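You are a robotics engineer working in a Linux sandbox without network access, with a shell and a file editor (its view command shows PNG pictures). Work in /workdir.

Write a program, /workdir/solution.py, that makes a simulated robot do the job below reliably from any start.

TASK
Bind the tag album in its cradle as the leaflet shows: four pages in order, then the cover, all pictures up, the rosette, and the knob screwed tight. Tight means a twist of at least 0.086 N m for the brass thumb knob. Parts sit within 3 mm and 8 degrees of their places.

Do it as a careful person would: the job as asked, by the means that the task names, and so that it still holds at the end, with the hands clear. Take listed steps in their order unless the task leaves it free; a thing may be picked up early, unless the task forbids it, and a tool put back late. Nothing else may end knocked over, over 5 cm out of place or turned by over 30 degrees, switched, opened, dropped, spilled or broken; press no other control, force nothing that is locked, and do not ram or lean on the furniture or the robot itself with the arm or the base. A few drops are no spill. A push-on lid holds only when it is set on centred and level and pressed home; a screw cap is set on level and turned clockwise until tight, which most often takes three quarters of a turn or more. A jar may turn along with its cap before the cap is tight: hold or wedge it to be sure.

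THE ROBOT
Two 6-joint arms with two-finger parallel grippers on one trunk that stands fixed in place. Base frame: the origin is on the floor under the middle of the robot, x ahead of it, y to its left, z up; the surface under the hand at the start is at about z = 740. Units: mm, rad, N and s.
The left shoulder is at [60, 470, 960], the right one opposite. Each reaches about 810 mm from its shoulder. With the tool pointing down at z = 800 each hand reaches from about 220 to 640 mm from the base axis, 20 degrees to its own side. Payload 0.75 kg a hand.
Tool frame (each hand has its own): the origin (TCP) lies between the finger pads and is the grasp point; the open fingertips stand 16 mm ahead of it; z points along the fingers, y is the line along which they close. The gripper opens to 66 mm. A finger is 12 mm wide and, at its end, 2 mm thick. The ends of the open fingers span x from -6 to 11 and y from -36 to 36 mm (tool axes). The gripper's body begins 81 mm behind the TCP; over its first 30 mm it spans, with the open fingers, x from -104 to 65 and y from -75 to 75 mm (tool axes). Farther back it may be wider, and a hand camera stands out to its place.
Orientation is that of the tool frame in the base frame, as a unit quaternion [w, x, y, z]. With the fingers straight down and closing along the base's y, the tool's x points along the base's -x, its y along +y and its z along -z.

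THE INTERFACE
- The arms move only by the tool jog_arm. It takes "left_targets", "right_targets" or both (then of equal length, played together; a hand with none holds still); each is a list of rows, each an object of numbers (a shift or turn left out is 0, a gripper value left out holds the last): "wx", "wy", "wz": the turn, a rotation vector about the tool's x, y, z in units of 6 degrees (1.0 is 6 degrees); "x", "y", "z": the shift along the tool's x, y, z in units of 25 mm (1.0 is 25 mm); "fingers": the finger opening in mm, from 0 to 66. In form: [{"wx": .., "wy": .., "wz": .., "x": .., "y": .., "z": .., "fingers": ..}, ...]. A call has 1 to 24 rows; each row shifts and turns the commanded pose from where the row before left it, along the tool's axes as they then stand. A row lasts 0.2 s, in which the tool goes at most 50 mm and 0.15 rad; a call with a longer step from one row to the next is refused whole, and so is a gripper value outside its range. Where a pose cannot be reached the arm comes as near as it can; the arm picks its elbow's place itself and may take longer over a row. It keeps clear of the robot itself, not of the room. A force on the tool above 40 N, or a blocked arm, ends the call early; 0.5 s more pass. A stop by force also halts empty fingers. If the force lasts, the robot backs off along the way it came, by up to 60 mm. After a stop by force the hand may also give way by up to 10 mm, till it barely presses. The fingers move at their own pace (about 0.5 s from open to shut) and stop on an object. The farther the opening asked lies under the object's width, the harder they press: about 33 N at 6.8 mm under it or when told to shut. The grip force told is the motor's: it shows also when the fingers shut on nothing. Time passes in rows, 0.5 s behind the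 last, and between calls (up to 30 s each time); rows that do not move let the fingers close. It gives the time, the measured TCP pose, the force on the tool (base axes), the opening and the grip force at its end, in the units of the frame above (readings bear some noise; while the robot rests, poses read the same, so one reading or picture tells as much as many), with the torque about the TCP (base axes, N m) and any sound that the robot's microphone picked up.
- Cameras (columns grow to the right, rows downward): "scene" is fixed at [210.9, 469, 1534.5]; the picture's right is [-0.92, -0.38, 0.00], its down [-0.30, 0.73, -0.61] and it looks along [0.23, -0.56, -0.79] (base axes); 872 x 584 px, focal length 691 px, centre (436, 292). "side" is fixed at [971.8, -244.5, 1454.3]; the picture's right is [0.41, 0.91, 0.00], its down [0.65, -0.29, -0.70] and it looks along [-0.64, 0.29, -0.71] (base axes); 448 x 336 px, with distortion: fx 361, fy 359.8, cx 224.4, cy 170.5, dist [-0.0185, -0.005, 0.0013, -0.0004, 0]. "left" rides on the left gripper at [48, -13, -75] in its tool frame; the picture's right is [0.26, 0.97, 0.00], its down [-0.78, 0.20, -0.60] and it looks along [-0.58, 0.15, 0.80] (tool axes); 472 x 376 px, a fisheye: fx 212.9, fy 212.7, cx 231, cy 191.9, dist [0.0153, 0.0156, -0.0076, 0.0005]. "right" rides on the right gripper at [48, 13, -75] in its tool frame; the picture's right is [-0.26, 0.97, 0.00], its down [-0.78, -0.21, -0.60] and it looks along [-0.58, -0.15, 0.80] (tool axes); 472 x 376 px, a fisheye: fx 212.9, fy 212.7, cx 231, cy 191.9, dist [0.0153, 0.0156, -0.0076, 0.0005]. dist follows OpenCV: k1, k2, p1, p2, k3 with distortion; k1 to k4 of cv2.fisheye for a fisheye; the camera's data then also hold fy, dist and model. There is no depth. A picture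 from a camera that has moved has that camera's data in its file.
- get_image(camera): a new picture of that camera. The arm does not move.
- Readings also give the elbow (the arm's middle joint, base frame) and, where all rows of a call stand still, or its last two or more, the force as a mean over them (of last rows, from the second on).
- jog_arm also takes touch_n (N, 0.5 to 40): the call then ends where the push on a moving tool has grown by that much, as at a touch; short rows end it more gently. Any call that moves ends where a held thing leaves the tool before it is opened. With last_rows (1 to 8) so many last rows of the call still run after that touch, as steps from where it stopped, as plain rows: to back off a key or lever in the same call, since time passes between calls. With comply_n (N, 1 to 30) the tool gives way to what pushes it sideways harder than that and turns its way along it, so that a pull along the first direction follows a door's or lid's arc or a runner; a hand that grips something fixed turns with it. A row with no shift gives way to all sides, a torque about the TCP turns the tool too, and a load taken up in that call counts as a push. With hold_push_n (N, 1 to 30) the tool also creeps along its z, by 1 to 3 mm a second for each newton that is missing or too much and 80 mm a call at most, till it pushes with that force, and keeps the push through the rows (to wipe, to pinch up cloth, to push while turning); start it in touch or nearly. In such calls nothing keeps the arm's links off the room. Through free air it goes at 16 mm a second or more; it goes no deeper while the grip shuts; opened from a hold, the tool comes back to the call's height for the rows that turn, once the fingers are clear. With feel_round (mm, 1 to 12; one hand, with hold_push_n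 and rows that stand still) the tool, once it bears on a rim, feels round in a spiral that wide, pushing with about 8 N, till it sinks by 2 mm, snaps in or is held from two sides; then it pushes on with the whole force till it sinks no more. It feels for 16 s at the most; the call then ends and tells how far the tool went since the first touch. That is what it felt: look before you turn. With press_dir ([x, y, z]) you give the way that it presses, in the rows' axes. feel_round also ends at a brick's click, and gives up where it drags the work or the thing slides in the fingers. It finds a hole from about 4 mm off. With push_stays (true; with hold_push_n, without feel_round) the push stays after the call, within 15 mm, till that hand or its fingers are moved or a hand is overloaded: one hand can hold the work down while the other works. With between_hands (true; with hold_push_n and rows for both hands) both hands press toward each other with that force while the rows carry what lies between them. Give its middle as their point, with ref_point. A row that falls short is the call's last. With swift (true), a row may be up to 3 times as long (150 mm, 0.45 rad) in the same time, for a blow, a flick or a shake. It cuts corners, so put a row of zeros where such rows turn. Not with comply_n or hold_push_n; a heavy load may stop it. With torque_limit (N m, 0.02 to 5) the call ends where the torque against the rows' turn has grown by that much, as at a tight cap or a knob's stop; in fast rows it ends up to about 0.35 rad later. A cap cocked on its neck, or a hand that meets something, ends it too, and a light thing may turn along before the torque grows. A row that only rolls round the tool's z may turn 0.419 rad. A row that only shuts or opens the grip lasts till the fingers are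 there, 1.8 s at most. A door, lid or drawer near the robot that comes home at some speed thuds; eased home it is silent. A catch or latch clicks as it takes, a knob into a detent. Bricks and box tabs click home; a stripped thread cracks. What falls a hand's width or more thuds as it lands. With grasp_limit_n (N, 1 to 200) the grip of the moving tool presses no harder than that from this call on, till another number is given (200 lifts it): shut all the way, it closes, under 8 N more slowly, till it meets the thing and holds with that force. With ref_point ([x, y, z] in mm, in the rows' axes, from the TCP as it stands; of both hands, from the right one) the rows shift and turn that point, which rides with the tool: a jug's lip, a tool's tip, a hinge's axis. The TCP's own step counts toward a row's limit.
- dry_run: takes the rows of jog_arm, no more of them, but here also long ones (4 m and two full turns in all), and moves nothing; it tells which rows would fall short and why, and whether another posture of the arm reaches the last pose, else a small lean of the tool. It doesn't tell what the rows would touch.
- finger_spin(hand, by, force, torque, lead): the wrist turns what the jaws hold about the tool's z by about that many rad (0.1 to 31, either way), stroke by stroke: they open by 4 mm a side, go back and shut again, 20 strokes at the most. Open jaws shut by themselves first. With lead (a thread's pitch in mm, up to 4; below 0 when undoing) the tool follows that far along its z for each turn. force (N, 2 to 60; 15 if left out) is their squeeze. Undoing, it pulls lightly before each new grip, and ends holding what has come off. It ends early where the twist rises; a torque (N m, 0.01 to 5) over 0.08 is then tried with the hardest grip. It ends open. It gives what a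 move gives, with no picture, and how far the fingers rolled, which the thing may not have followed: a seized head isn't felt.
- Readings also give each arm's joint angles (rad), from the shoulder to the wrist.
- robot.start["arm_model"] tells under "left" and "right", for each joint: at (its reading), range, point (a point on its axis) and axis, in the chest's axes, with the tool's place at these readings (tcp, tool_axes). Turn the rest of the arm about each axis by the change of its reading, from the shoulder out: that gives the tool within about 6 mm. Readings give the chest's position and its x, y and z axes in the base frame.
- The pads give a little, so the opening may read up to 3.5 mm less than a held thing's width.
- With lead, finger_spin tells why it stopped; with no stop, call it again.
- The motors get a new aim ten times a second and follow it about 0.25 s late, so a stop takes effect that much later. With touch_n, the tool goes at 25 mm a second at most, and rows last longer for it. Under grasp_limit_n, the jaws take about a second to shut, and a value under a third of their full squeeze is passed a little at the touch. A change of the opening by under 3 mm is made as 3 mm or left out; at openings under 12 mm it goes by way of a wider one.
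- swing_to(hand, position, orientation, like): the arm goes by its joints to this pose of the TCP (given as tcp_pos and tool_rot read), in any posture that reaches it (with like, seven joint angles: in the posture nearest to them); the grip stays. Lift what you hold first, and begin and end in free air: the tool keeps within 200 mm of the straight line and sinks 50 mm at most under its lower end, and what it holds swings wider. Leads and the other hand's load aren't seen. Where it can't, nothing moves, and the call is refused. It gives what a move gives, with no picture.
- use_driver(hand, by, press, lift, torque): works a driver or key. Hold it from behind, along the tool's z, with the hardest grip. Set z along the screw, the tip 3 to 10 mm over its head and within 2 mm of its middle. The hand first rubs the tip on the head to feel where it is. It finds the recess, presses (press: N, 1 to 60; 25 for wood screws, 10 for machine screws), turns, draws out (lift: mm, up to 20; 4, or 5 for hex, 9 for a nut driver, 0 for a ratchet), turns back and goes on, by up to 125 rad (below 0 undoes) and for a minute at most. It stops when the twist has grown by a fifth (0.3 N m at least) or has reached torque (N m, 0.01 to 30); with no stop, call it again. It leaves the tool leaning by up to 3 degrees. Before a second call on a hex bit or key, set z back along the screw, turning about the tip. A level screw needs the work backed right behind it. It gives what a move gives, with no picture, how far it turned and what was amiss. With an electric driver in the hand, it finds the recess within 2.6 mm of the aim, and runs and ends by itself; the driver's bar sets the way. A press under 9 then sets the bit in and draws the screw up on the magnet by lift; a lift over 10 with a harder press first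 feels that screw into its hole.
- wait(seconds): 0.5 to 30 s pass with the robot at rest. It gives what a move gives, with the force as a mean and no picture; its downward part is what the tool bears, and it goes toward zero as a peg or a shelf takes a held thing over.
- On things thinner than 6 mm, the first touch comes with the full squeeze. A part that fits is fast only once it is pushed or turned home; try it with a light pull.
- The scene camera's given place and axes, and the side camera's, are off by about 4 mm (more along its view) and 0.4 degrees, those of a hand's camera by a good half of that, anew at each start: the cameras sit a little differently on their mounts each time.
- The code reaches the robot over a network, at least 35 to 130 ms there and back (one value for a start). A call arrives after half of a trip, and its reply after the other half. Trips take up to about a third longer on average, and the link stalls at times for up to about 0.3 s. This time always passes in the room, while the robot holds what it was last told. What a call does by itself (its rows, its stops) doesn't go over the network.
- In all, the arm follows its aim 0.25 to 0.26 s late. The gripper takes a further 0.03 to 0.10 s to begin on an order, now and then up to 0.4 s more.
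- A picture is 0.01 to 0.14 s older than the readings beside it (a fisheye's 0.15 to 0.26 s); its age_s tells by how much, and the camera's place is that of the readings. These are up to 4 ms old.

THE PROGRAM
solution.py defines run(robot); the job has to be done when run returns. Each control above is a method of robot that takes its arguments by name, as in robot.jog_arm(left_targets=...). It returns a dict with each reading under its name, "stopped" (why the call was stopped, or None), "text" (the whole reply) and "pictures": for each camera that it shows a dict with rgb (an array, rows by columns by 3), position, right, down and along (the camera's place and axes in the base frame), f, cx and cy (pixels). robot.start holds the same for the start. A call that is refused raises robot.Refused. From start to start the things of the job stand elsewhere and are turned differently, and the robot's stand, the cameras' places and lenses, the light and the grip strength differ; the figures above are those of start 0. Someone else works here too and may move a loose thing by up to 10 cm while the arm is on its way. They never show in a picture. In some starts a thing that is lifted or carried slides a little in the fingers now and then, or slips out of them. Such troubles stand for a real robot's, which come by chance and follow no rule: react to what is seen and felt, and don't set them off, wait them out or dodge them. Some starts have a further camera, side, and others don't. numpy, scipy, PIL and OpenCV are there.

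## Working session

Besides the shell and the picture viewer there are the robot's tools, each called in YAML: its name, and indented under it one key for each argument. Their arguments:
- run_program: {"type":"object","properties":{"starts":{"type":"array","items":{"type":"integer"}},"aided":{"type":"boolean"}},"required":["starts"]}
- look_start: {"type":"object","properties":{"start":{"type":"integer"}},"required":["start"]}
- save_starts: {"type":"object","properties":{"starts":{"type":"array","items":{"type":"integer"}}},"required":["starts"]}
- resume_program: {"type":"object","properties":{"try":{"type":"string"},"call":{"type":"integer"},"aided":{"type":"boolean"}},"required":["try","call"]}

Start 0 reads:
time_s: 0.0
left_tcp_pos: [267.9, 112.7, 1074.9]
left_tool_rot: [-0.003, 0.0, 1.0, 0.005]
left_force: [-0.2, 0.2, -0.4]
left_moment: [0.03, 0.04, 0.0]
left_gripper_width: 66.0
left_grip_force: 0.1
left_joint angles: [1.044, 0.199, 0.0, 1.264, 0.0, 1.691, 1.044]
left_elbow: [119.1, 368.1, 1242.0]
right_tcp_pos: [318.9, -154.9, 1038.8]
right_tool_rot: [-0.003, -0.001, 1.0, -0.004]
right_force: [-0.4, -0.6, 0.4]
right_moment: [-0.04, 0.07, 0.01]
right_gripper_width: 66.0
right_grip_force: 0.0
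right_joint angles: [0.883, 0.173, 0.0, 1.422, -0.002, 1.559, 0.881]
right_elbow: [129.9, -385.1, 1245.0]
chest position: [-0.1, 0.1, 960.0]
chest axes: [[1.0, 0.0, 0.0], [0.0, 1.0, 0.0], [0.0, 0.0, 1.0]]
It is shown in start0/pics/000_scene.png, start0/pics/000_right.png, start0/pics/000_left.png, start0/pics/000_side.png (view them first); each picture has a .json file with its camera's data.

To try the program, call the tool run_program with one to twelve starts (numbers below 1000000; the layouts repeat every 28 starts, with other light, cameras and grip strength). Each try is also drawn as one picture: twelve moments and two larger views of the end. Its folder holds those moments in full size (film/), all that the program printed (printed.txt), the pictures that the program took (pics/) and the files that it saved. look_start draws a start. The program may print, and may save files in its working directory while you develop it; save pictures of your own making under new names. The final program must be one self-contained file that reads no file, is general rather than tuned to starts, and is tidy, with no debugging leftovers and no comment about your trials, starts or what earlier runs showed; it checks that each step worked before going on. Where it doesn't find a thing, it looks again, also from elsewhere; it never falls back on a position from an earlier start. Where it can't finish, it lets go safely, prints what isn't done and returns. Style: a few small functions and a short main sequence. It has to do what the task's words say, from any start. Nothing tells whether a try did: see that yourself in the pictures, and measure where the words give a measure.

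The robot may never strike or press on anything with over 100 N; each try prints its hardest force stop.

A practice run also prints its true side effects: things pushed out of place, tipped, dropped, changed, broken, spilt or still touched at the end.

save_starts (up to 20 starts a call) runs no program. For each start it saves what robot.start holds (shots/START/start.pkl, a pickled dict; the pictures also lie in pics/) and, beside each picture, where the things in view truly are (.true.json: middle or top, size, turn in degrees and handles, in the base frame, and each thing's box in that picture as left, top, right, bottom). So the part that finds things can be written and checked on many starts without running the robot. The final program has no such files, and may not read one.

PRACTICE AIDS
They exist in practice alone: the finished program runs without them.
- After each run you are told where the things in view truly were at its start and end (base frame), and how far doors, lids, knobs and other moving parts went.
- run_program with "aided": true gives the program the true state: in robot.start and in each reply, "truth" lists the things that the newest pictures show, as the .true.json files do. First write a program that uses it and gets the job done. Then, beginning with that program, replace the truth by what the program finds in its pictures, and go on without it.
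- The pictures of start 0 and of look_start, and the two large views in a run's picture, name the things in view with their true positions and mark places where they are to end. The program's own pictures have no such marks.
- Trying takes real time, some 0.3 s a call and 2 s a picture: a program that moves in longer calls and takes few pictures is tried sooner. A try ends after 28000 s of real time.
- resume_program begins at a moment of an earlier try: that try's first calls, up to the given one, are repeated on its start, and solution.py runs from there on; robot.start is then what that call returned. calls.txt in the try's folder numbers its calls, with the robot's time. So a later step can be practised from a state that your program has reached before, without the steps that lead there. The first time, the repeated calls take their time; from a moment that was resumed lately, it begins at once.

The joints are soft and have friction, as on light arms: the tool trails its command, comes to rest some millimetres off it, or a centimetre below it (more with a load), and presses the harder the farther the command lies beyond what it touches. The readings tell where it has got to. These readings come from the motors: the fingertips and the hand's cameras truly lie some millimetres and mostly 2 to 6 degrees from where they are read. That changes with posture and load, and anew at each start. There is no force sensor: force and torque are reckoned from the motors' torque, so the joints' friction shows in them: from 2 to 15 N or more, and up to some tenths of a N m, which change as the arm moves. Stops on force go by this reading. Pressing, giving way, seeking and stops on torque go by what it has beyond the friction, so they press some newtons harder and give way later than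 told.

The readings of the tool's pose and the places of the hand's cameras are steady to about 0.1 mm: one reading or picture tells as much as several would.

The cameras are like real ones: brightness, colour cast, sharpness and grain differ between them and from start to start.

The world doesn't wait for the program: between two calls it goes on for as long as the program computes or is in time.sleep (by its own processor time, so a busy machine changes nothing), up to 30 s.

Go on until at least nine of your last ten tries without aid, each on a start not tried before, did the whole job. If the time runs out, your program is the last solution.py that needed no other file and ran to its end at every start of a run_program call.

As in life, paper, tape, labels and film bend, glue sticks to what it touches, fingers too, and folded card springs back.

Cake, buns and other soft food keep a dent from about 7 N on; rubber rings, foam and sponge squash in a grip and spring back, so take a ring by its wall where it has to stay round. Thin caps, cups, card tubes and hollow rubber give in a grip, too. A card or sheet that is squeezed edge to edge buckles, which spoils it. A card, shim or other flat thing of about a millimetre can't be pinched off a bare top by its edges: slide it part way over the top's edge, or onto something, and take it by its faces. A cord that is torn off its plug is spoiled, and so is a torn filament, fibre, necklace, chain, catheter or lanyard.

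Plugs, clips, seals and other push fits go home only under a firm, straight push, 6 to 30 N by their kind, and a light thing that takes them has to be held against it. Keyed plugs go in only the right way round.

```bash
cd /workdir; ls -laR . | head -50; for f in start0/pics/*.json; do echo $f; cat $f; echo; done; nproc; free -g; python3 -c "import cv2, scipy, numpy; print(cv2.__version__, scipy.__version__, numpy.__version__)"; python3 --version
```

```text
.:
total 16
drwxr-xr-x  4 agent agent 4096 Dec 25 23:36 .
drwxr-xr-x 22 root  root  4096 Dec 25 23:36 ..
drwxr-xr-x  2 agent agent 4096 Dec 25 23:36 pics
drwxr-xr-x  3 agent agent 4096 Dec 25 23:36 start0

./pics:
total 8
drwxr-xr-x 2 agent agent 4096 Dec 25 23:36 .
drwxr-xr-x 4 agent agent 4096 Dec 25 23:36 ..

./start0:
total 12
drwxr-xr-x 3 agent agent 4096 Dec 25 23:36 .
drwxr-xr-x 4 agent agent 4096 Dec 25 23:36 ..
drwxr-xr-x 2 agent agent 4096 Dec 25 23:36 pics

./start0/pics:
total 1640
drwxr-xr-x 2 agent agent   4096 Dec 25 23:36 .
drwxr-xr-x 3 agent agent   4096 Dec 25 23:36 ..
-rw-r--r-- 1 agent agent    270 Jan  1  1970 000_left.json
-rw-r--r-- 1 agent agent 272871 Jan  1  1970 000_left.png
-rw-r--r-- 1 agent agent    274 Jan  1  1970 000_right.json
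-rw-r--r-- 1 agent agent 261415 Jan  1  1970 000_right.png
-rw-r--r-- 1 agent agent    197 Jan  1  1970 000_scene.json
-rw-r--r-- 1 agent agent 852293 Jan  1  1970 000_scene.png
-rw-r--r-- 1 agent agent    273 Jan  1  1970 000_side.json
-rw-r--r-- 1 agent agent 261355 Jan  1  1970 000_side.png
start0/pics/000_left.json
{"position": [220.5, 99.0, 1151.1], "right": [-0.2579, 0.9661, 0.0108], "down": [0.7781, 0.201, 0.5951], "along": [0.5728, 0.1619, -0.8036], "f": 212.9, "cx": 231.0, "cy": 191.9, "fy": 212.7, "dist": [0.0153, 0.0156, -0.0076, 0.0005], "model": "fisheye", "age_s": 0.205}
start0/pics/000_right.json
{"position": [270.4, -142.0, 1113.7], "right": [0.2528, 0.9675, -0.0119], "down": [0.7791, -0.1963, 0.5954], "along": [0.5736, -0.1597, -0.8034], "f": 212.9, "cx": 231.0, "cy": 191.9, "fy": 212.7, "dist": [0.0153, 0.0156, -0.0076, 0.0005], "model": "fisheye", "age_s": 0.17}
start0/pics/000_scene.json
{"position": [210.9, 469.0, 1534.5], "right": [-0.9235, -0.3836, 0.0], "down": [-0.3035, 0.7307, -0.6115], "along": [0.2346, -0.5647, -0.7913], "f": 691.2, "cx": 436.0, "cy": 292.0, "age_s": 0.114}
start0/pics/000_side.json
{"position": [971.8, -244.5, 1454.3], "right": [0.4088, 0.9126, 0.0], "down": [0.6526, -0.2923, -0.6991], "along": [-0.638, 0.2858, -0.715], "f": 361.0, "cx": 224.4, "cy": 170.5, "fy": 359.8, "dist": [-0.0185, -0.005, 0.0013, -0.0004, 0], "model": "radial", "age_s": 0.087}
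2
               total        used        free      shared  buff/cache   available
Mem:               3           0           3           0           0           3
Swap:              0           0           0
4.12.0 1.16.1 2.3.5
Python 3.13.15
```

View /workdir/start0/pics/000_scene.png

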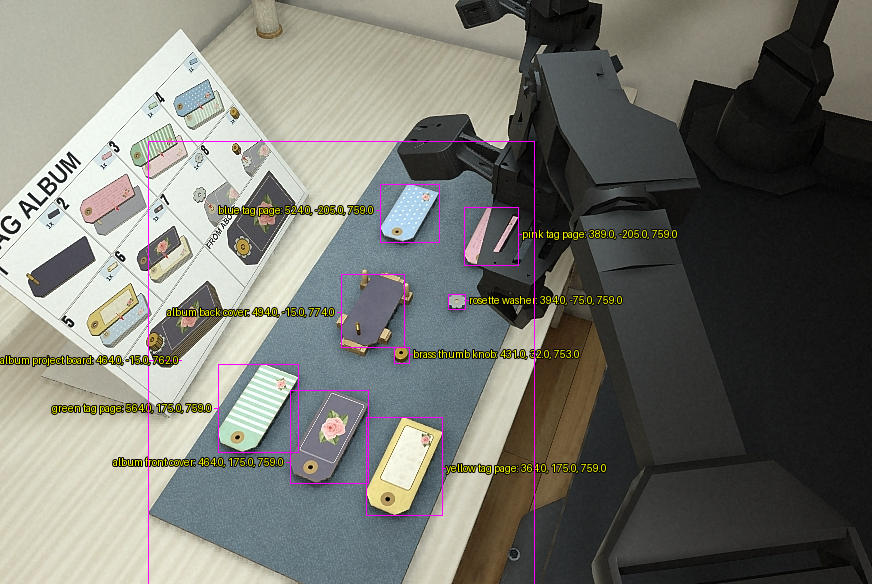

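View /workdir/start0/pics/000_right.png

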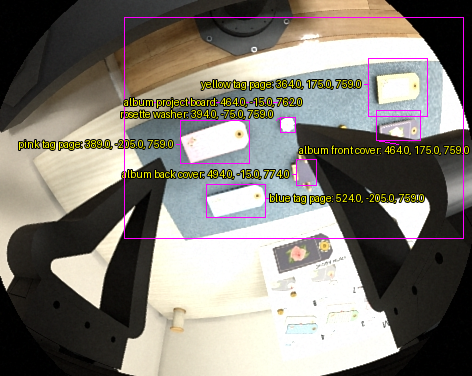

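View /workdir/start0/pics/000_left.png

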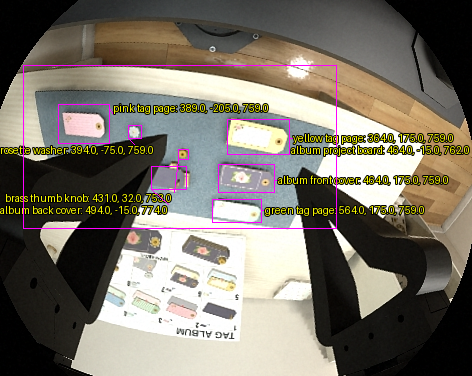

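View /workdir/start0/pics/000_side.png

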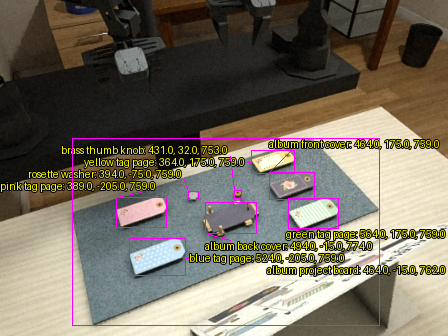

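save_starts:
  starts: [0,1,2,3,4,5,6,7,8,9,10,11,12,13,14,15,16,17,18,19]

```text
shots/0: start.pkl, pics/000_scene.true.json, pics/000_right.true.json, pics/000_left.true.json, pics/000_side.true.json
shots/1: start.pkl, pics/000_scene.true.json, pics/000_right.true.json, pics/000_left.true.json, pics/000_side.true.json
shots/2: start.pkl, pics/000_scene.true.json, pics/000_right.true.json, pics/000_left.true.json, pics/000_side.true.json
shots/3: start.pkl, pics/000_scene.true.json, pics/000_right.true.json, pics/000_left.true.json, pics/000_side.true.json
shots/4: start.pkl, pics/000_scene.true.json, pics/000_right.true.json, pics/000_left.true.json, pics/000_side.true.json
shots/5: start.pkl, pics/000_scene.true.json, pics/000_right.true.json, pics/000_left.true.json, pics/000_side.true.json
shots/6: start.pkl, pics/000_scene.true.json, pics/000_right.true.json, pics/000_left.true.json, pics/000_side.true.json
shots/7: start.pkl, pics/000_scene.true.json, pics/000_right.true.json, pics/000_left.true.json, pics/000_side.true.json
shots/8: start.pkl, pics/000_scene.true.json, pics/000_right.true.json, pics/000_left.true.json, pics/000_side.true.json
shots/9: start.pkl, pics/000_scene.true.json, pics/000_right.true.json, pics/000_left.true.json, pics/000_side.true.json
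shots/10: start.pkl, pics/000_scene.true.json, pics/000_right.true.json, pics/000_left.true.json, pics/000_side.true.json
shots/11: start.pkl, pics/000_scene.true.json, pics/000_right.true.json, pics/000_left.true.json, pics/000_side.true.json
shots/12: start.pkl, pics/000_scene.true.json, pics/000_right.true.json, pics/000_left.true.json, pics/000_side.true.json
shots/13: start.pkl, pics/000_scene.true.json, pics/000_right.true.json, pics/000_left.true.json, pics/000_side.true.json
shots/14: start.pkl, pics/000_scene.true.json, pics/000_right.true.json, pics/000_left.true.json, pics/000_side.true.json
shots/15: start.pkl, pics/000_scene.true.json, pics/000_right.true.json, pics/000_left.true.json, pics/000_side.true.json
shots/16: start.pkl, pics/000_scene.true.json, pics/000_right.true.json, pics/000_left.true.json, pics/000_side.true.json
shots/17: start.pkl, pics/000_scene.true.json, pics/000_right.true.json, pics/000_left.true.json, pics/000_side.true.json
shots/18: start.pkl, pics/000_scene.true.json, pics/000_right.true.json, pics/000_left.true.json, pics/000_side.true.json
shots/19: start.pkl, pics/000_scene.true.json, pics/000_right.true.json, pics/000_left.true.json, pics/000_side.true.json
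```

```bash
cd /workdir; ls -R shots/0 shots/1; cat shots/0/pics/000_scene.true.json; python3 -c "
import pickle
s=pickle.load(open('shots/0/start.pkl','rb'))
for k,v in s.items():
    if k!='pictures': print(k, v)
for k,v in s['pictures'].items(): print(k, {a:(b if a!='rgb' else b.shape) for a,b in v.items()})
"
```

```text
shots/0:
pics
start.pkl

shots/0/pics:
000_left.json
000_left.png
000_left.true.json
000_right.json
000_right.png
000_right.true.json
000_scene.json
000_scene.png
000_scene.true.json
000_side.json
000_side.png
000_side.true.json

shots/1:
pics
start.pkl

shots/1/pics:
000_left.json
000_left.png
000_left.true.json
000_right.json
000_right.png
000_right.true.json
000_scene.json
000_scene.png
000_scene.true.json
000_side.json
000_side.png
000_side.true.json
{"time_s": 0.0, "things": [{"name": "pink tag page", "centre": [389.0, -205.0, 759.0], "size": [115.0, 54.0, 2.0], "yaw": -90.0, "tilt": 0, "foot_top_z": [758.0, 760.0], "box": [464, 207, 518, 265]}, {"name": "green tag page", "centre": [564.0, 175.0, 759.0], "size": [115.0, 54.0, 2.0], "yaw": -90.0, "tilt": 0, "foot_top_z": [758.0, 760.0], "box": [218, 364, 298, 452]}, {"name": "blue tag page", "centre": [524.0, -205.0, 759.0], "size": [115.0, 54.0, 2.0], "yaw": -90.0, "tilt": 0, "foot_top_z": [758.0, 760.0], "box": [380, 184, 439, 242]}, {"name": "yellow tag page", "centre": [364.0, 175.0, 759.0], "size": [115.0, 54.0, 2.0], "yaw": -90.0, "tilt": 0, "foot_top_z": [758.0, 760.0], "box": [366, 417, 442, 515]}, {"name": "album front cover", "centre": [464.0, 175.0, 759.0], "size": [115.0, 54.0, 3.0], "yaw": -90.0, "tilt": 0, "foot_top_z": [758.0, 761.0], "box": [290, 390, 368, 483]}, {"name": "rosette washer", "centre": [394.0, -75.0, 759.0], "size": [25.0, 25.0, 2.0], "yaw": -90.0, "tilt": 0, "foot_top_z":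 [758.0, 760.0], "box": [448, 294, 465, 309]}, {"name": "brass thumb knob", "centre": [431.0, 32.0, 753.0], "size": [19.0, 18.0, 11.0], "yaw": -152.0, "tilt": 0, "foot_top_z": [748.0, 759.0], "box": [394, 347, 409, 363]}, {"name": "album back cover", "centre": [494.0, -15.0, 774.0], "size": [115.0, 54.0, 29.0], "yaw": -90.0, "tilt": 0, "foot_top_z": [760.0, 789.0], "box": [341, 274, 404, 347]}, {"name": "album project board", "centre": [464.0, -15.0, 762.0], "size": [700.0, 300.0, 44.0], "yaw": -90.0, "tilt": 0, "foot_top_z": [740.0, 784.0], "box": [148, 141, 534, 584]}]}stopped None
text time_s: 0.0
left_tcp_pos: [267.9, 112.7, 1074.9]
left_tool_rot: [-0.003, 0.0, 1.0, 0.005]
left_force: [-0.2, 0.2, -0.4]
left_moment: [0.03, 0.04, 0.0]
left_gripper_width: 66.0
left_grip_force: 0.1
left_joint angles: [1.044, 0.199, 0.0, 1.264, 0.0, 1.691, 1.044]
left_elbow: [119.1, 368.1, 1242.0]
right_tcp_pos: [318.9, -154.9, 1038.8]
right_tool_rot: [-0.003, -0.001, 1.0, -0.004]
right_force: [-0.4, -0.6, 0.4]
right_moment: [-0.04, 0.07, 0.01]
right_gripper_width: 66.0
right_grip_force: 0.0
right_joint angles: [0.883, 0.173, 0.0, 1.422, -0.002, 1.559, 0.881]
right_elbow: [129.9, -385.1, 1245.0]
chest position: [-0.1, 0.1, 960.0]
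chest axes: [[1.0, 0.0, 0.0], [0.0, 1.0, 0.0], [0.0, 0.0, 1.0]]
time_s 0.0
left_tcp_pos [267.9, 112.7, 1074.9]
left_tool_rot [-0.003, 0.0, 1.0, 0.005]
left_force [-0.2, 0.2, -0.4]
left_moment [0.03, 0.04, 0.0]
left_gripper_width 66.0
left_grip_force 0.1
left_joint angles [1.044, 0.199, 0.0, 1.264, 0.0, 1.691, 1.044]
left_elbow [119.1, 368.1, 1242.0]
right_tcp_pos [318.9, -154.9, 1038.8]
right_tool_rot [-0.003, -0.001, 1.0, -0.004]
right_force [-0.4, -0.6, 0.4]
right_moment [-0.04, 0.07, 0.01]
right_gripper_width 66.0
right_grip_force 0.0
right_joint angles [0.883, 0.173, 0.0, 1.422, -0.002, 1.559, 0.881]
right_elbow [129.9, -385.1, 1245.0]
chest position [-0.1, 0.1, 960.0]
chest axes [[1.0, 0.0, 0.0], [0.0, 1.0, 0.0], [0.0, 0.0, 1.0]]
arm_model {'left': {'at': [1.04423, 0.19897, 0.0, 1.26379, 0.0, 1.69192, 1.04336], 'range': [[-3.05433, 3.05433], [-1.81514, 1.22173], [0.0, 0.0], [0.03491, 3.10669], [-3.05433, 3.05433], [-1.8326, 2.19911], [-3.05433, 3.05433]], 'point': [[60.0, 470.0, -48.0], [60.0, 470.0, 0.0], [60.0, 470.0, 0.0], [119.1, 368.3, 282.3], [219.1, 196.4, 303.9], [269.0, 110.4, 314.7], [268.4, 111.6, 209.9]], 'axis': [[0.0, 0.0, -1.0], [0.8645, 0.5026, 0.0], [0.0, 0.0, 0.0], [0.8645, 0.5026, 0.0], [-0.4997, 0.8595, -0.1079], [0.8645, 0.5026, 0.0], [0.0066, -0.0113, 0.9999]], 'slides': [False, False, False, False, False, False, False], 'tcp': [267.8, 112.7, 114.9], 'tool_axes': [[-1.0, 0.0001, 0.0058], [0.0001, 0.9999, 0.0113], [-0.0058, 0.0113, -0.9999]]}, 'right': {'at': [0.88366, 0.17244, 0.0, 1.42175, -0.00122, 1.55893, 0.88157], 'range': [[-3.05433, 3.05433], [-1.81514, 1.22173], [0.0, 0.0], [0.03491, 3.10669], [-3.05433, 3.05433], [-1.8326, 2.19911], [-3.05433, 3.05433]], 'point': [[60.0, -470.0, -48.1], [60.0, -470.0, 0.0], [60.0, -470.0, 0.0], [129.9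, -384.9, 285.3], [256.7, -230.3, 280.7], [320.1, -153.0, 278.4], [319.4, -154.0, 173.6]], 'axis': [[0.0, 0.0, 1.0], [-0.7731, 0.6343, 0.0], [0.0, 0.0, 0.0], [-0.7731, 0.6343, 0.0], [0.6341, 0.7729, -0.0233], [-0.7731, 0.6343, -0.0011], [-0.0064, -0.0096, -0.9999]], 'slides': [False, False, False, False, False, False, False], 'tcp': [318.9, -154.9, 78.6], 'tool_axes': [[-1.0, -0.0014, 0.0056], [-0.0014, 1.0, -0.0096], [-0.0056, -0.0096, -0.9999]]}}
scene {'position': array([ 210.9,  469. , 1534.5]), 'right': array([-0.9235, -0.3836,  0.    ]), 'down': array([-0.3035,  0.7307, -0.6115]), 'along': array([ 0.2346, -0.5647, -0.7913]), 'f': 691.2, 'cx': 436.0, 'cy': 292.0, 'age_s': 0.114, 'rgb': (584, 872, 3)}
right {'position': array([ 270.4, -142. , 1113.7]), 'right': array([ 0.2528,  0.9675, -0.0119]), 'down': array([ 0.7791, -0.1963,  0.5954]), 'along': array([ 0.5736, -0.1597, -0.8034]), 'f': 212.9, 'cx': 231.0, 'cy': 191.9, 'fy': 212.7, 'dist': array([ 0.0153,  0.0156, -0.0076,  0.0005]), 'model': 'fisheye', 'age_s': 0.17, 'rgb': (376, 472, 3)}
left {'position': array([ 220.5,   99. , 1151.1]), 'right': array([-0.2579,  0.9661,  0.0108]), 'down': array([0.7781, 0.201 , 0.5951]), 'along': array([ 0.5728,  0.1619, -0.8036]), 'f': 212.9, 'cx': 231.0, 'cy': 191.9, 'fy': 212.7, 'dist': array([ 0.0153,  0.0156, -0.0076,  0.0005]), 'model': 'fisheye', 'age_s': 0.205, 'rgb': (376, 472, 3)}
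side {'position': array([ 971.8, -244.5, 1454.3]), 'right': array([0.4088, 0.9126, 0.    ]), 'down': array([ 0.6526, -0.2923, -0.6991]), 'along': array([-0.638 ,  0.2858, -0.715 ]), 'f': 361.0, 'cx': 224.4, 'cy': 170.5, 'fy': 359.8, 'dist': array([-0.0185, -0.005 ,  0.0013, -0.0004,  0.    ]), 'model': 'radial', 'age_s': 0.087, 'rgb': (336, 448, 3)}
```

```bash
cd /workdir; mkdir -p v; cat > load.py <<'E'
import pickle, json, glob, numpy as np, cv2
def start(i): return pickle.load(open(f'/workdir/shots/{i}/start.pkl','rb'))
def truth(i):
    d={}
    for f in glob.glob(f'/workdir/shots/{i}/pics/*.true.json'):
        for t in json.load(open(f))['things']: d[t['name']]=t
    return d
def save(name,rgb,s=1):
    if s!=1: rgb=cv2.resize(rgb,None,fx=s,fy=s,interpolation=cv2.INTER_CUBIC)
    cv2.imwrite('/workdir/v/'+name,rgb[...,::-1] if rgb.ndim==3 else rgb)
E
python3 -c "
from load import *
for i in range(20):
    s=start(i);t=truth(i)
    print(i,list(s['pictures']),s['pictures']['scene']['position'],s['pictures']['scene']['f'],s['left_tcp_pos'],s['right_tcp_pos'], s['chest position'])
    print('   ',' | '.join(f\"{k.replace('album ','').replace(' tag page','')[:7]} {[int(c) for c in v['centre']]} {v['yaw']:.0f}\" for k,v in sorted(t.items())))
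ims=[cv2.resize(start(i)['pictures']['scene']['rgb'],(654,438),interpolation=cv2.INTER_AREA) for i in range(9)]
save('m1.png',np.vstack([np.hstack(ims[i:i+3]) for i in (0,3,6)]))
save('s0.png',start(0)['pictures']['scene']['rgb'][20:560,0:540],3)
"
```

```text
0 ['scene', 'right', 'left', 'side'] [ 210.9  469.  1534.5] 691.2 [267.9, 112.7, 1074.9] [318.9, -154.9, 1038.8] [-0.1, 0.1, 960.0]
    back co [494, -15, 774] -90 | front c [464, 175, 759] -90 | project [464, -15, 762] -90 | blue [524, -205, 759] -90 | brass t [431, 32, 753] -152 | green [564, 175, 759] -90 | pink [389, -205, 759] -90 | rosette [394, -75, 759] -90 | yellow [364, 175, 759] -90
1 ['scene', 'right', 'left', 'side'] [ -80.2  356.  1866.5] 802.3 [351.9, 37.8, 992.9] [323.4, -265.8, 1085.4] [-0.1, 0.0, 959.9]
    back co [494, -115, 774] -90 | front c [464, 75, 759] -90 | project [464, -115, 762] -90 | blue [524, -305, 759] -90 | brass t [367, -71, 753] -21 | green [564, 75, 759] -90 | pink [389, -305, 759] -90 | rosette [394, -175, 759] -90 | yellow [364, 75, 759] -90
2 ['scene', 'right', 'left', 'side'] [ 366.1  614.4 1374.9] 749.4 [284.4, 57.1, 1044.2] [413.7, -257.7, 1022.9] [0.1, -0.1, 960.0]
    back co [494, -65, 774] -90 | front c [464, 125, 759] -90 | project [464, -65, 762] -90 | blue [524, -255, 759] -90 | brass t [432, -113, 753] 163 | green [564, 125, 759] -90 | pink [389, -255, 759] -90 | rosette [394, -125, 759] -90 | yellow [364, 125, 759] -90
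3 ['scene', 'right', 'left', 'side'] [ 398.   524.2 1527.9] 719.6 [345.3, 78.9, 1036.9] [418.2, -262.9, 990.0] [0.1, -0.1, 960.0]
    back co [494, -15, 774] -90 | front c [464, 175, 759] -90 | leaflet [780, -108, 873] -99 | project [464, -15, 762] -90 | blue [524, -205, 759] -90 | brass t [422, 58, 753] -127 | green [564, 175, 759] -90 | pink [389, -205, 759] -90 | rosette [394, -75, 759] -90 | yellow [364, 175, 759] -90
4 ['scene', 'right', 'left', 'side'] [  86.   674.3 1712. ] 802.3 [349.5, 685.7, 955.1] [371.9, -191.4, 1027.3] [-0.1, -0.1, 959.9]
    back co [544, -15, 774] -90 | front c [514, 175, 759] -90 | project [514, -15, 762] -90 | blue [574, -205, 759] -90 | brass t [435, -17, 753] 78 | green [614, 175, 759] -90 | pink [439, -205, 759] -90 | rosette [444, -75, 759] -90 | yellow [414, 175, 759] -90
5 ['scene', 'right', 'left', 'side'] [ 966.9  299.8 1440.4] 703.1 [353.8, 12.3, 992.3] [414.1, -310.0, 1034.8] [0.0, -0.2, 960.0]
    back co [544, -115, 774] -90 | front c [514, 75, 759] -90 | project [514, -115, 762] -90 | blue [574, -305, 759] -90 | brass t [454, -126, 753] 38 | green [614, 75, 759] -90 | pink [439, -305, 759] -90 | rosette [444, -175, 759] -90 | yellow [414, 75, 759] -90
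6 ['scene', 'right', 'left', 'side'] [ 495.8  471.6 1487.1] 736.4 [350.4, 50.3, 966.5] [377.0, -280.9, 1040.8] [-0.1, 0.1, 959.9]
    back co [494, -115, 774] -90 | front c [464, 75, 759] -90 | project [464, -115, 762] -90 | blue [524, -305, 759] -90 | brass t [424, -34, 753] -20 | green [564, 75, 759] -90 | pink [389, -305, 759] -90 | rosette [394, -175, 759] -90 | yellow [364, 75, 759] -90
7 ['scene', 'right', 'left', 'side'] [ 127.8  902.  1601.6] 802.3 [337.4, 107.4, 1031.5] [321.9, -147.9, 1029.2] [0.0, -0.1, 960.0]
    back co [444, -15, 774] -90 | front c [414, 175, 759] -90 | project [414, -15, 762] -90 | blue [474, -205, 759] -90 | brass t [388, 68, 753] -96 | green [514, 175, 759] -90 | pink [339, -205, 759] -90 | rosette [344, -75, 759] -90 | yellow [314, 175, 759] -90
8 ['scene', 'right', 'left', 'side'] [ 713.5  511.  1420. ] 685.8 [402.0, 115.1, 966.7] [333.3, -253.5, 1057.2] [-0.0, -0.0, 960.1]
    back co [494, -65, 774] -90 | front c [464, 125, 759] -90 | project [464, -65, 762] -90 | blue [524, -255, 759] -90 | brass t [491, 21, 753] -40 | green [564, 125, 759] -90 | pink [389, -255, 759] -90 | rosette [394, -125, 759] -90 | yellow [364, 125, 759] -90
9 ['scene', 'right', 'left', 'side'] [ 740.   450.5 1456.7] 676.6 [350.2, 52.9, 966.1] [447.5, -333.5, 1019.9] [0.0, 0.0, 960.1]
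    back co [494, -65, 774] -90 | front c [464, 125, 759] -90 | leaflet [770, -91, 873] -81 | project [464, -65, 762] -90 | blue [524, -255, 759] -90 | brass t [419, 26, 753] -175 | green [564, 125, 759] -90 | pink [389, -255, 759] -90 | rosette [394, -125, 759] -90 | yellow [364, 125, 759] -90
10 ['scene', 'right', 'left', 'side'] [  55.9 1014.8 1557.2] 802.3 [339.3, 101.2, 999.8] [321.2, -149.7, 1041.3] [0.1, -0.0, 960.0]
    back co [444, 35, 774] -90 | front c [414, 225, 759] -90 | project [414, 35, 762] -90 | blue [474, -155, 759] -90 | brass t [331, 20, 753] 150 | green [514, 225, 759] -90 | pink [339, -155, 759] -90 | rosette [344, -25, 759] -90 | yellow [314, 225, 759] -90
11 ['scene', 'right', 'left', 'side'] [ 332.9  714.8 1358. ] 741.7 [316.2, 160.4, 1077.1] [329.3, -130.4, 995.3] [-0.1, -0.1, 960.1]
    back co [544, 35, 774] -90 | front c [514, 225, 759] -90 | project [514, 35, 762] -90 | blue [574, -155, 759] -90 | brass t [457, 42, 753] -164 | green [614, 225, 759] -90 | pink [439, -155, 759] -90 | rosette [444, -25, 759] -90 | yellow [414, 225, 759] -90
12 ['scene', 'right', 'left', 'side'] [ 271.7  937.  1622.1] 802.3 [399.2, 123.7, 967.0] [431.8, -277.7, 1016.7] [-0.1, 0.0, 960.0]
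    back co [494, -15, 774] -90 | front c [464, 175, 759] -90 | leaflet [788, 41, 873] -98 | project [464, -15, 762] -90 | blue [524, -205, 759] -90 | brass t [389, -31, 753] 31 | green [564, 175, 759] -90 | pink [389, -205, 759] -90 | rosette [394, -75, 759] -90 | yellow [364, 175, 759] -90
13 ['scene', 'right', 'left', 'side'] [ 158.9  599.  1425.9] 734.9 [275.7, 91.0, 1064.0] [260.4, -127.2, 1077.7] [-0.0, -0.1, 960.0]
    back co [444, -15, 774] -90 | front c [414, 175, 759] -90 | project [414, -15, 762] -90 | blue [474, -205, 759] -90 | brass t [425, 79, 753] 99 | green [514, 175, 759] -90 | pink [339, -205, 759] -90 | rosette [344, -75, 759] -90 | yellow [314, 175, 759] -90
14 ['scene', 'right', 'left', 'side'] [ 333.4 -449.  1584.8] 560.6 [318.7, 723.3, 996.0] [335.6, -111.7, 1017.0] [0.1, 0.1, 959.8]
    back co [544, 35, 774] -90 | front c [514, 225, 759] -90 | project [514, 35, 762] -90 | blue [574, -155, 759] -90 | brass t [526, 124, 753] 138 | green [614, 225, 759] -90 | pink [439, -155, 759] -90 | rosette [444, -25, 759] -90 | yellow [414, 225, 759] -90
15 ['scene', 'right', 'left', 'side'] [ 158.5  564.2 1511.9] 751.8 [271.2, 102.5, 1073.8] [356.8, -218.5, 1036.3] [0.1, 0.2, 960.0]
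    back co [494, -15, 774] -90 | front c [464, 175, 759] -90 | project [464, -15, 762] -90 | blue [524, -205, 759] -90 | brass t [369, 27, 753] -80 | green [564, 175, 759] -90 | pink [389, -205, 759] -90 | rosette [394, -75, 759] -90 | yellow [364, 175, 759] -90
16 ['scene', 'right', 'left', 'side'] [ 805.2 -368.1 1540.9] 672.1 [325.7, 139.9, 1009.3] [324.5, -141.5, 1046.2] [-0.0, 0.1, 960.1]
    back co [544, -15, 774] -90 | front c [514, 175, 759] -90 | project [514, -15, 762] -90 | blue [574, -205, 759] -90 | brass t [451, 71, 753] 111 | green [614, 175, 759] -90 | pink [439, -205, 759] -90 | rosette [444, -75, 759] -90 | yellow [414, 175, 759] -90
17 ['scene', 'right', 'left', 'side'] [ 375.8  688.5 1384. ] 738.6 [264.2, 120.9, 1070.7] [366.7, -199.7, 995.0] [-0.0, -0.1, 960.0]
    back co [444, 35, 774] -90 | front c [414, 225, 759] -90 | leaflet [737, -47, 873] -107 | project [414, 35, 762] -90 | blue [474, -155, 759] -90 | brass t [387, 54, 753] 45 | green [514, 225, 759] -90 | pink [339, -155, 759] -90 | rosette [344, -25, 759] -90 | yellow [314, 225, 759] -90
18 ['scene', 'right', 'left', 'side'] [  59.   932.2 1593.8] 802.3 [323.2, 144.1, 1035.3] [337.6, -106.7, 996.5] [0.1, -0.0, 960.1]
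    back co [544, 35, 774] -90 | front c [514, 225, 759] -90 | project [514, 35, 762] -90 | blue [574, -155, 759] -90 | brass t [461, 120, 753] -52 | green [614, 225, 759] -90 | pink [439, -155, 759] -90 | rosette [444, -25, 759] -90 | yellow [414, 225, 759] -90
19 ['scene', 'right', 'left', 'side'] [ 156.4  504.8 1468.8] 743.0 [276.5, 87.6, 1086.2] [367.0, -246.9, 1004.6] [-0.1, 0.2, 960.0]
    back co [544, -65, 774] -90 | front c [514, 125, 759] -90 | project [514, -65, 762] -90 | blue [574, -255, 759] -90 | brass t [535, 26, 753] 74 | green [614, 125, 759] -90 | pink [439, -255, 759] -90 | rosette [444, -125, 759] -90 | yellow [414, 125, 759] -90
```

View /workdir/v/m1.png

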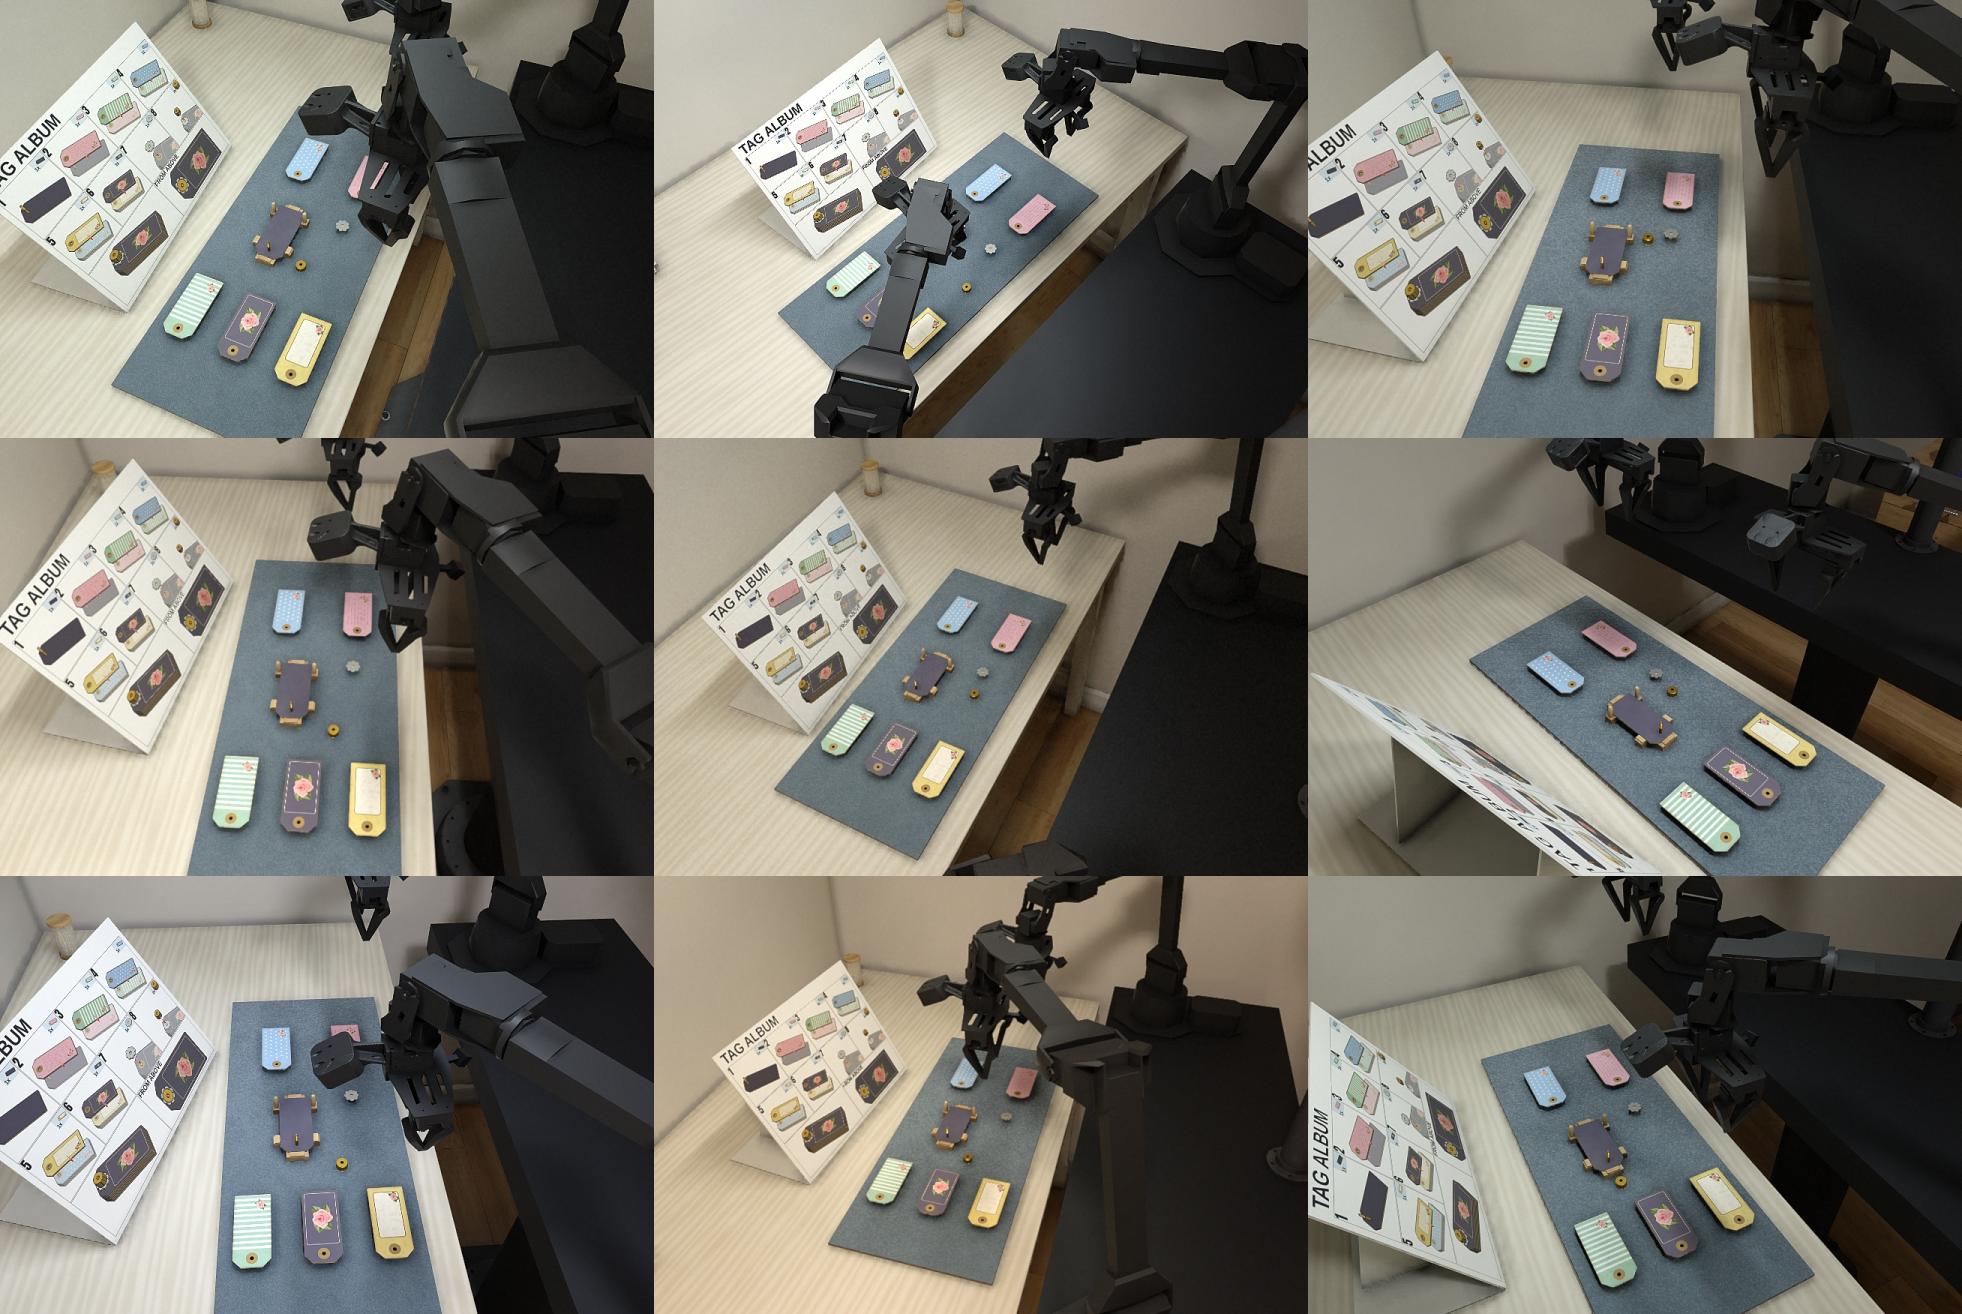

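View /workdir/v/s0.png

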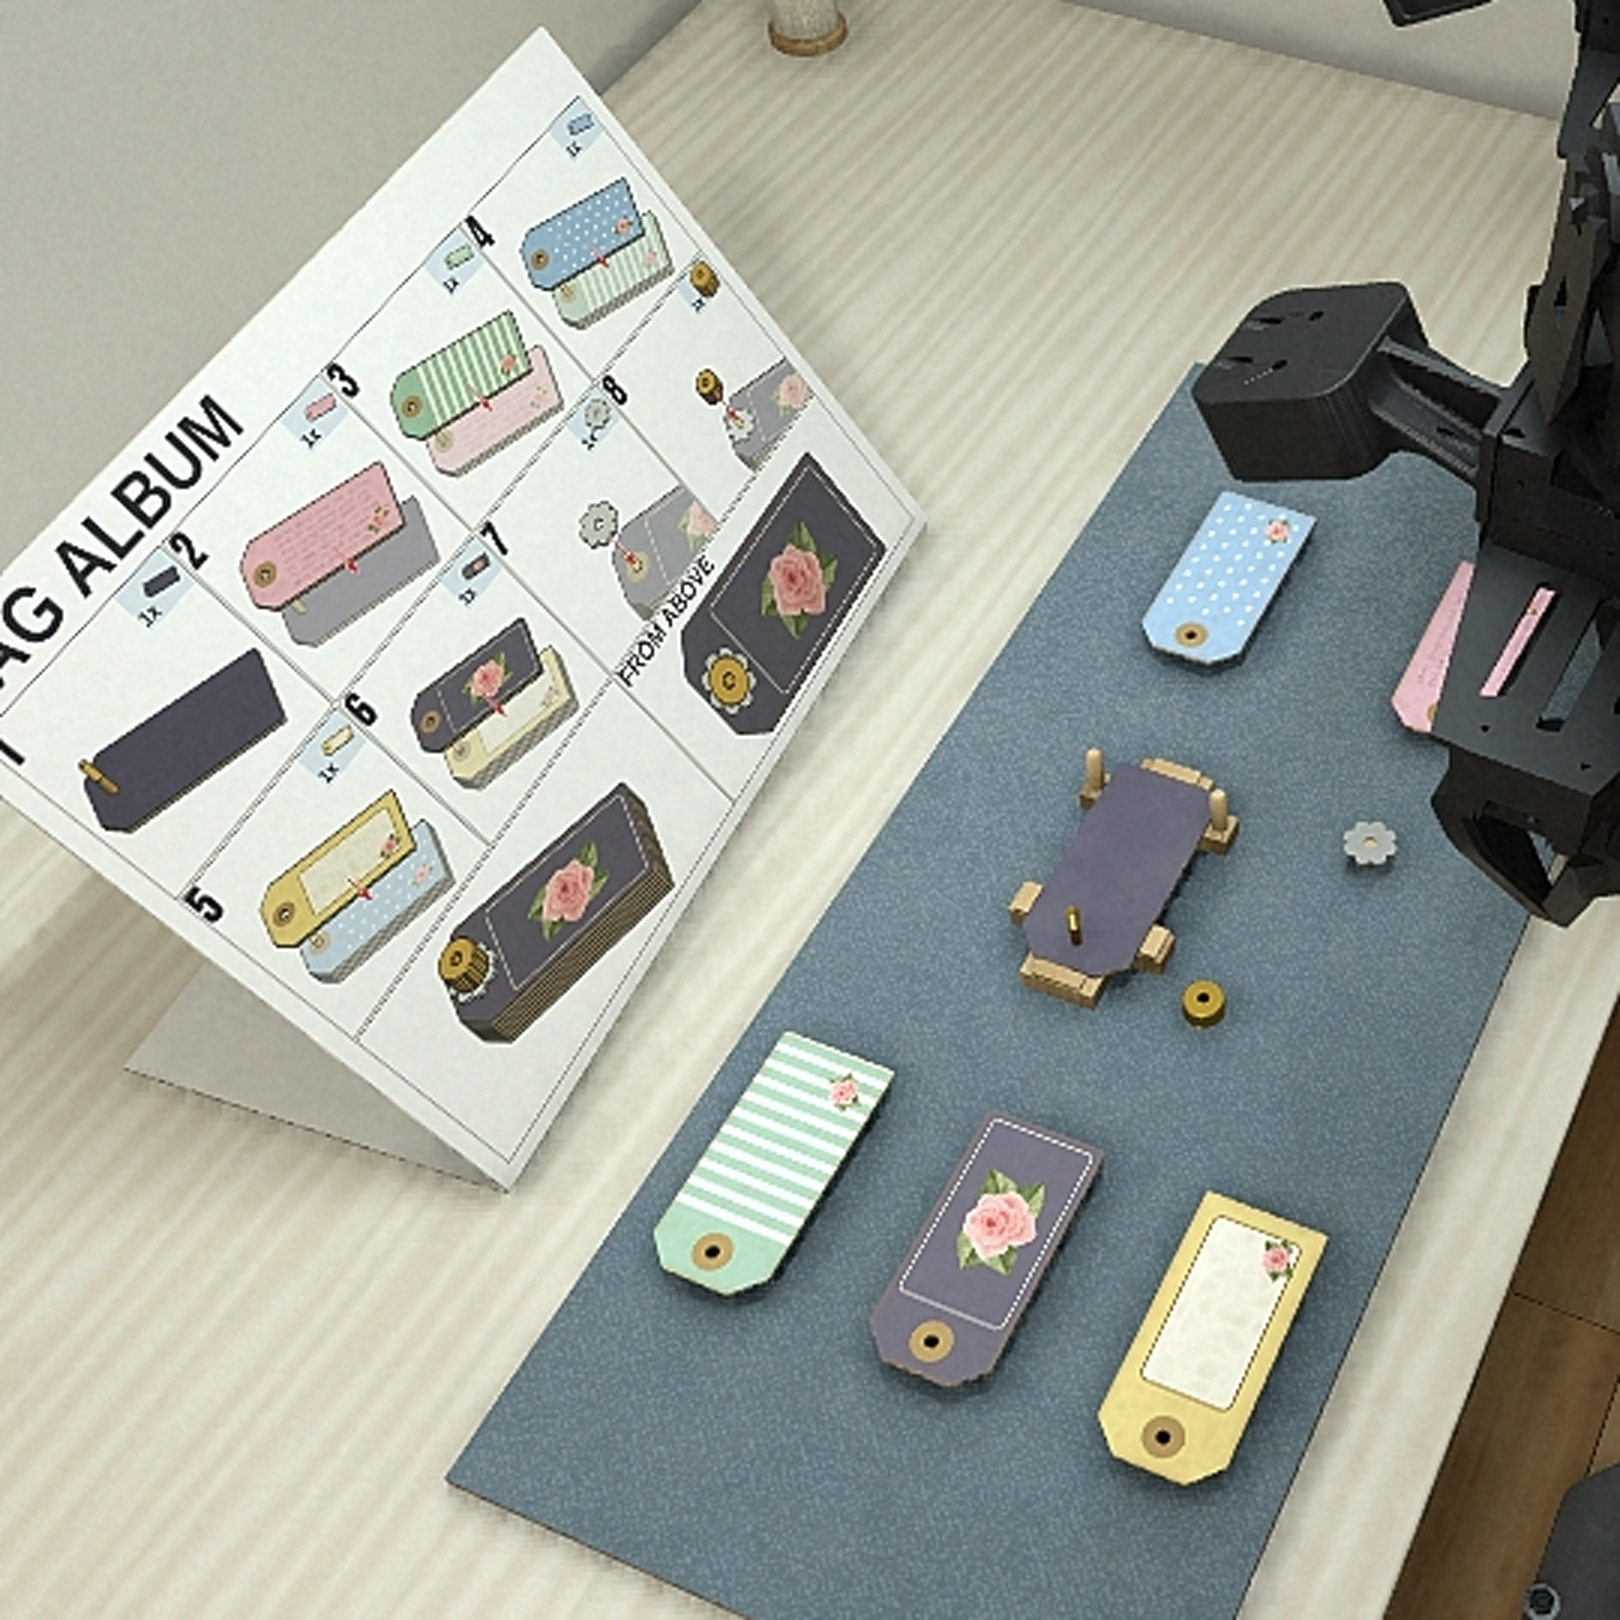

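```bash
cd /workdir; python3 -c "
from load import *
ims=[cv2.resize(start(i)['pictures']['scene']['rgb'],(523,350),interpolation=cv2.INTER_AREA) for i in range(9,20)]
ims.append(ims[0]*0)
save('m2.png',np.vstack([np.hstack(ims[i:i+3]) for i in (0,3,6,9)]))
ims=[start(i)['pictures'][c]['rgb'] for i in (1,3,6,8,9,12) for c in ('left','right')]
save('m3.png',np.vstack([np.hstack(ims[i:i+4]) for i in (0,4,8)]))
"
```

```text
(no output)
```

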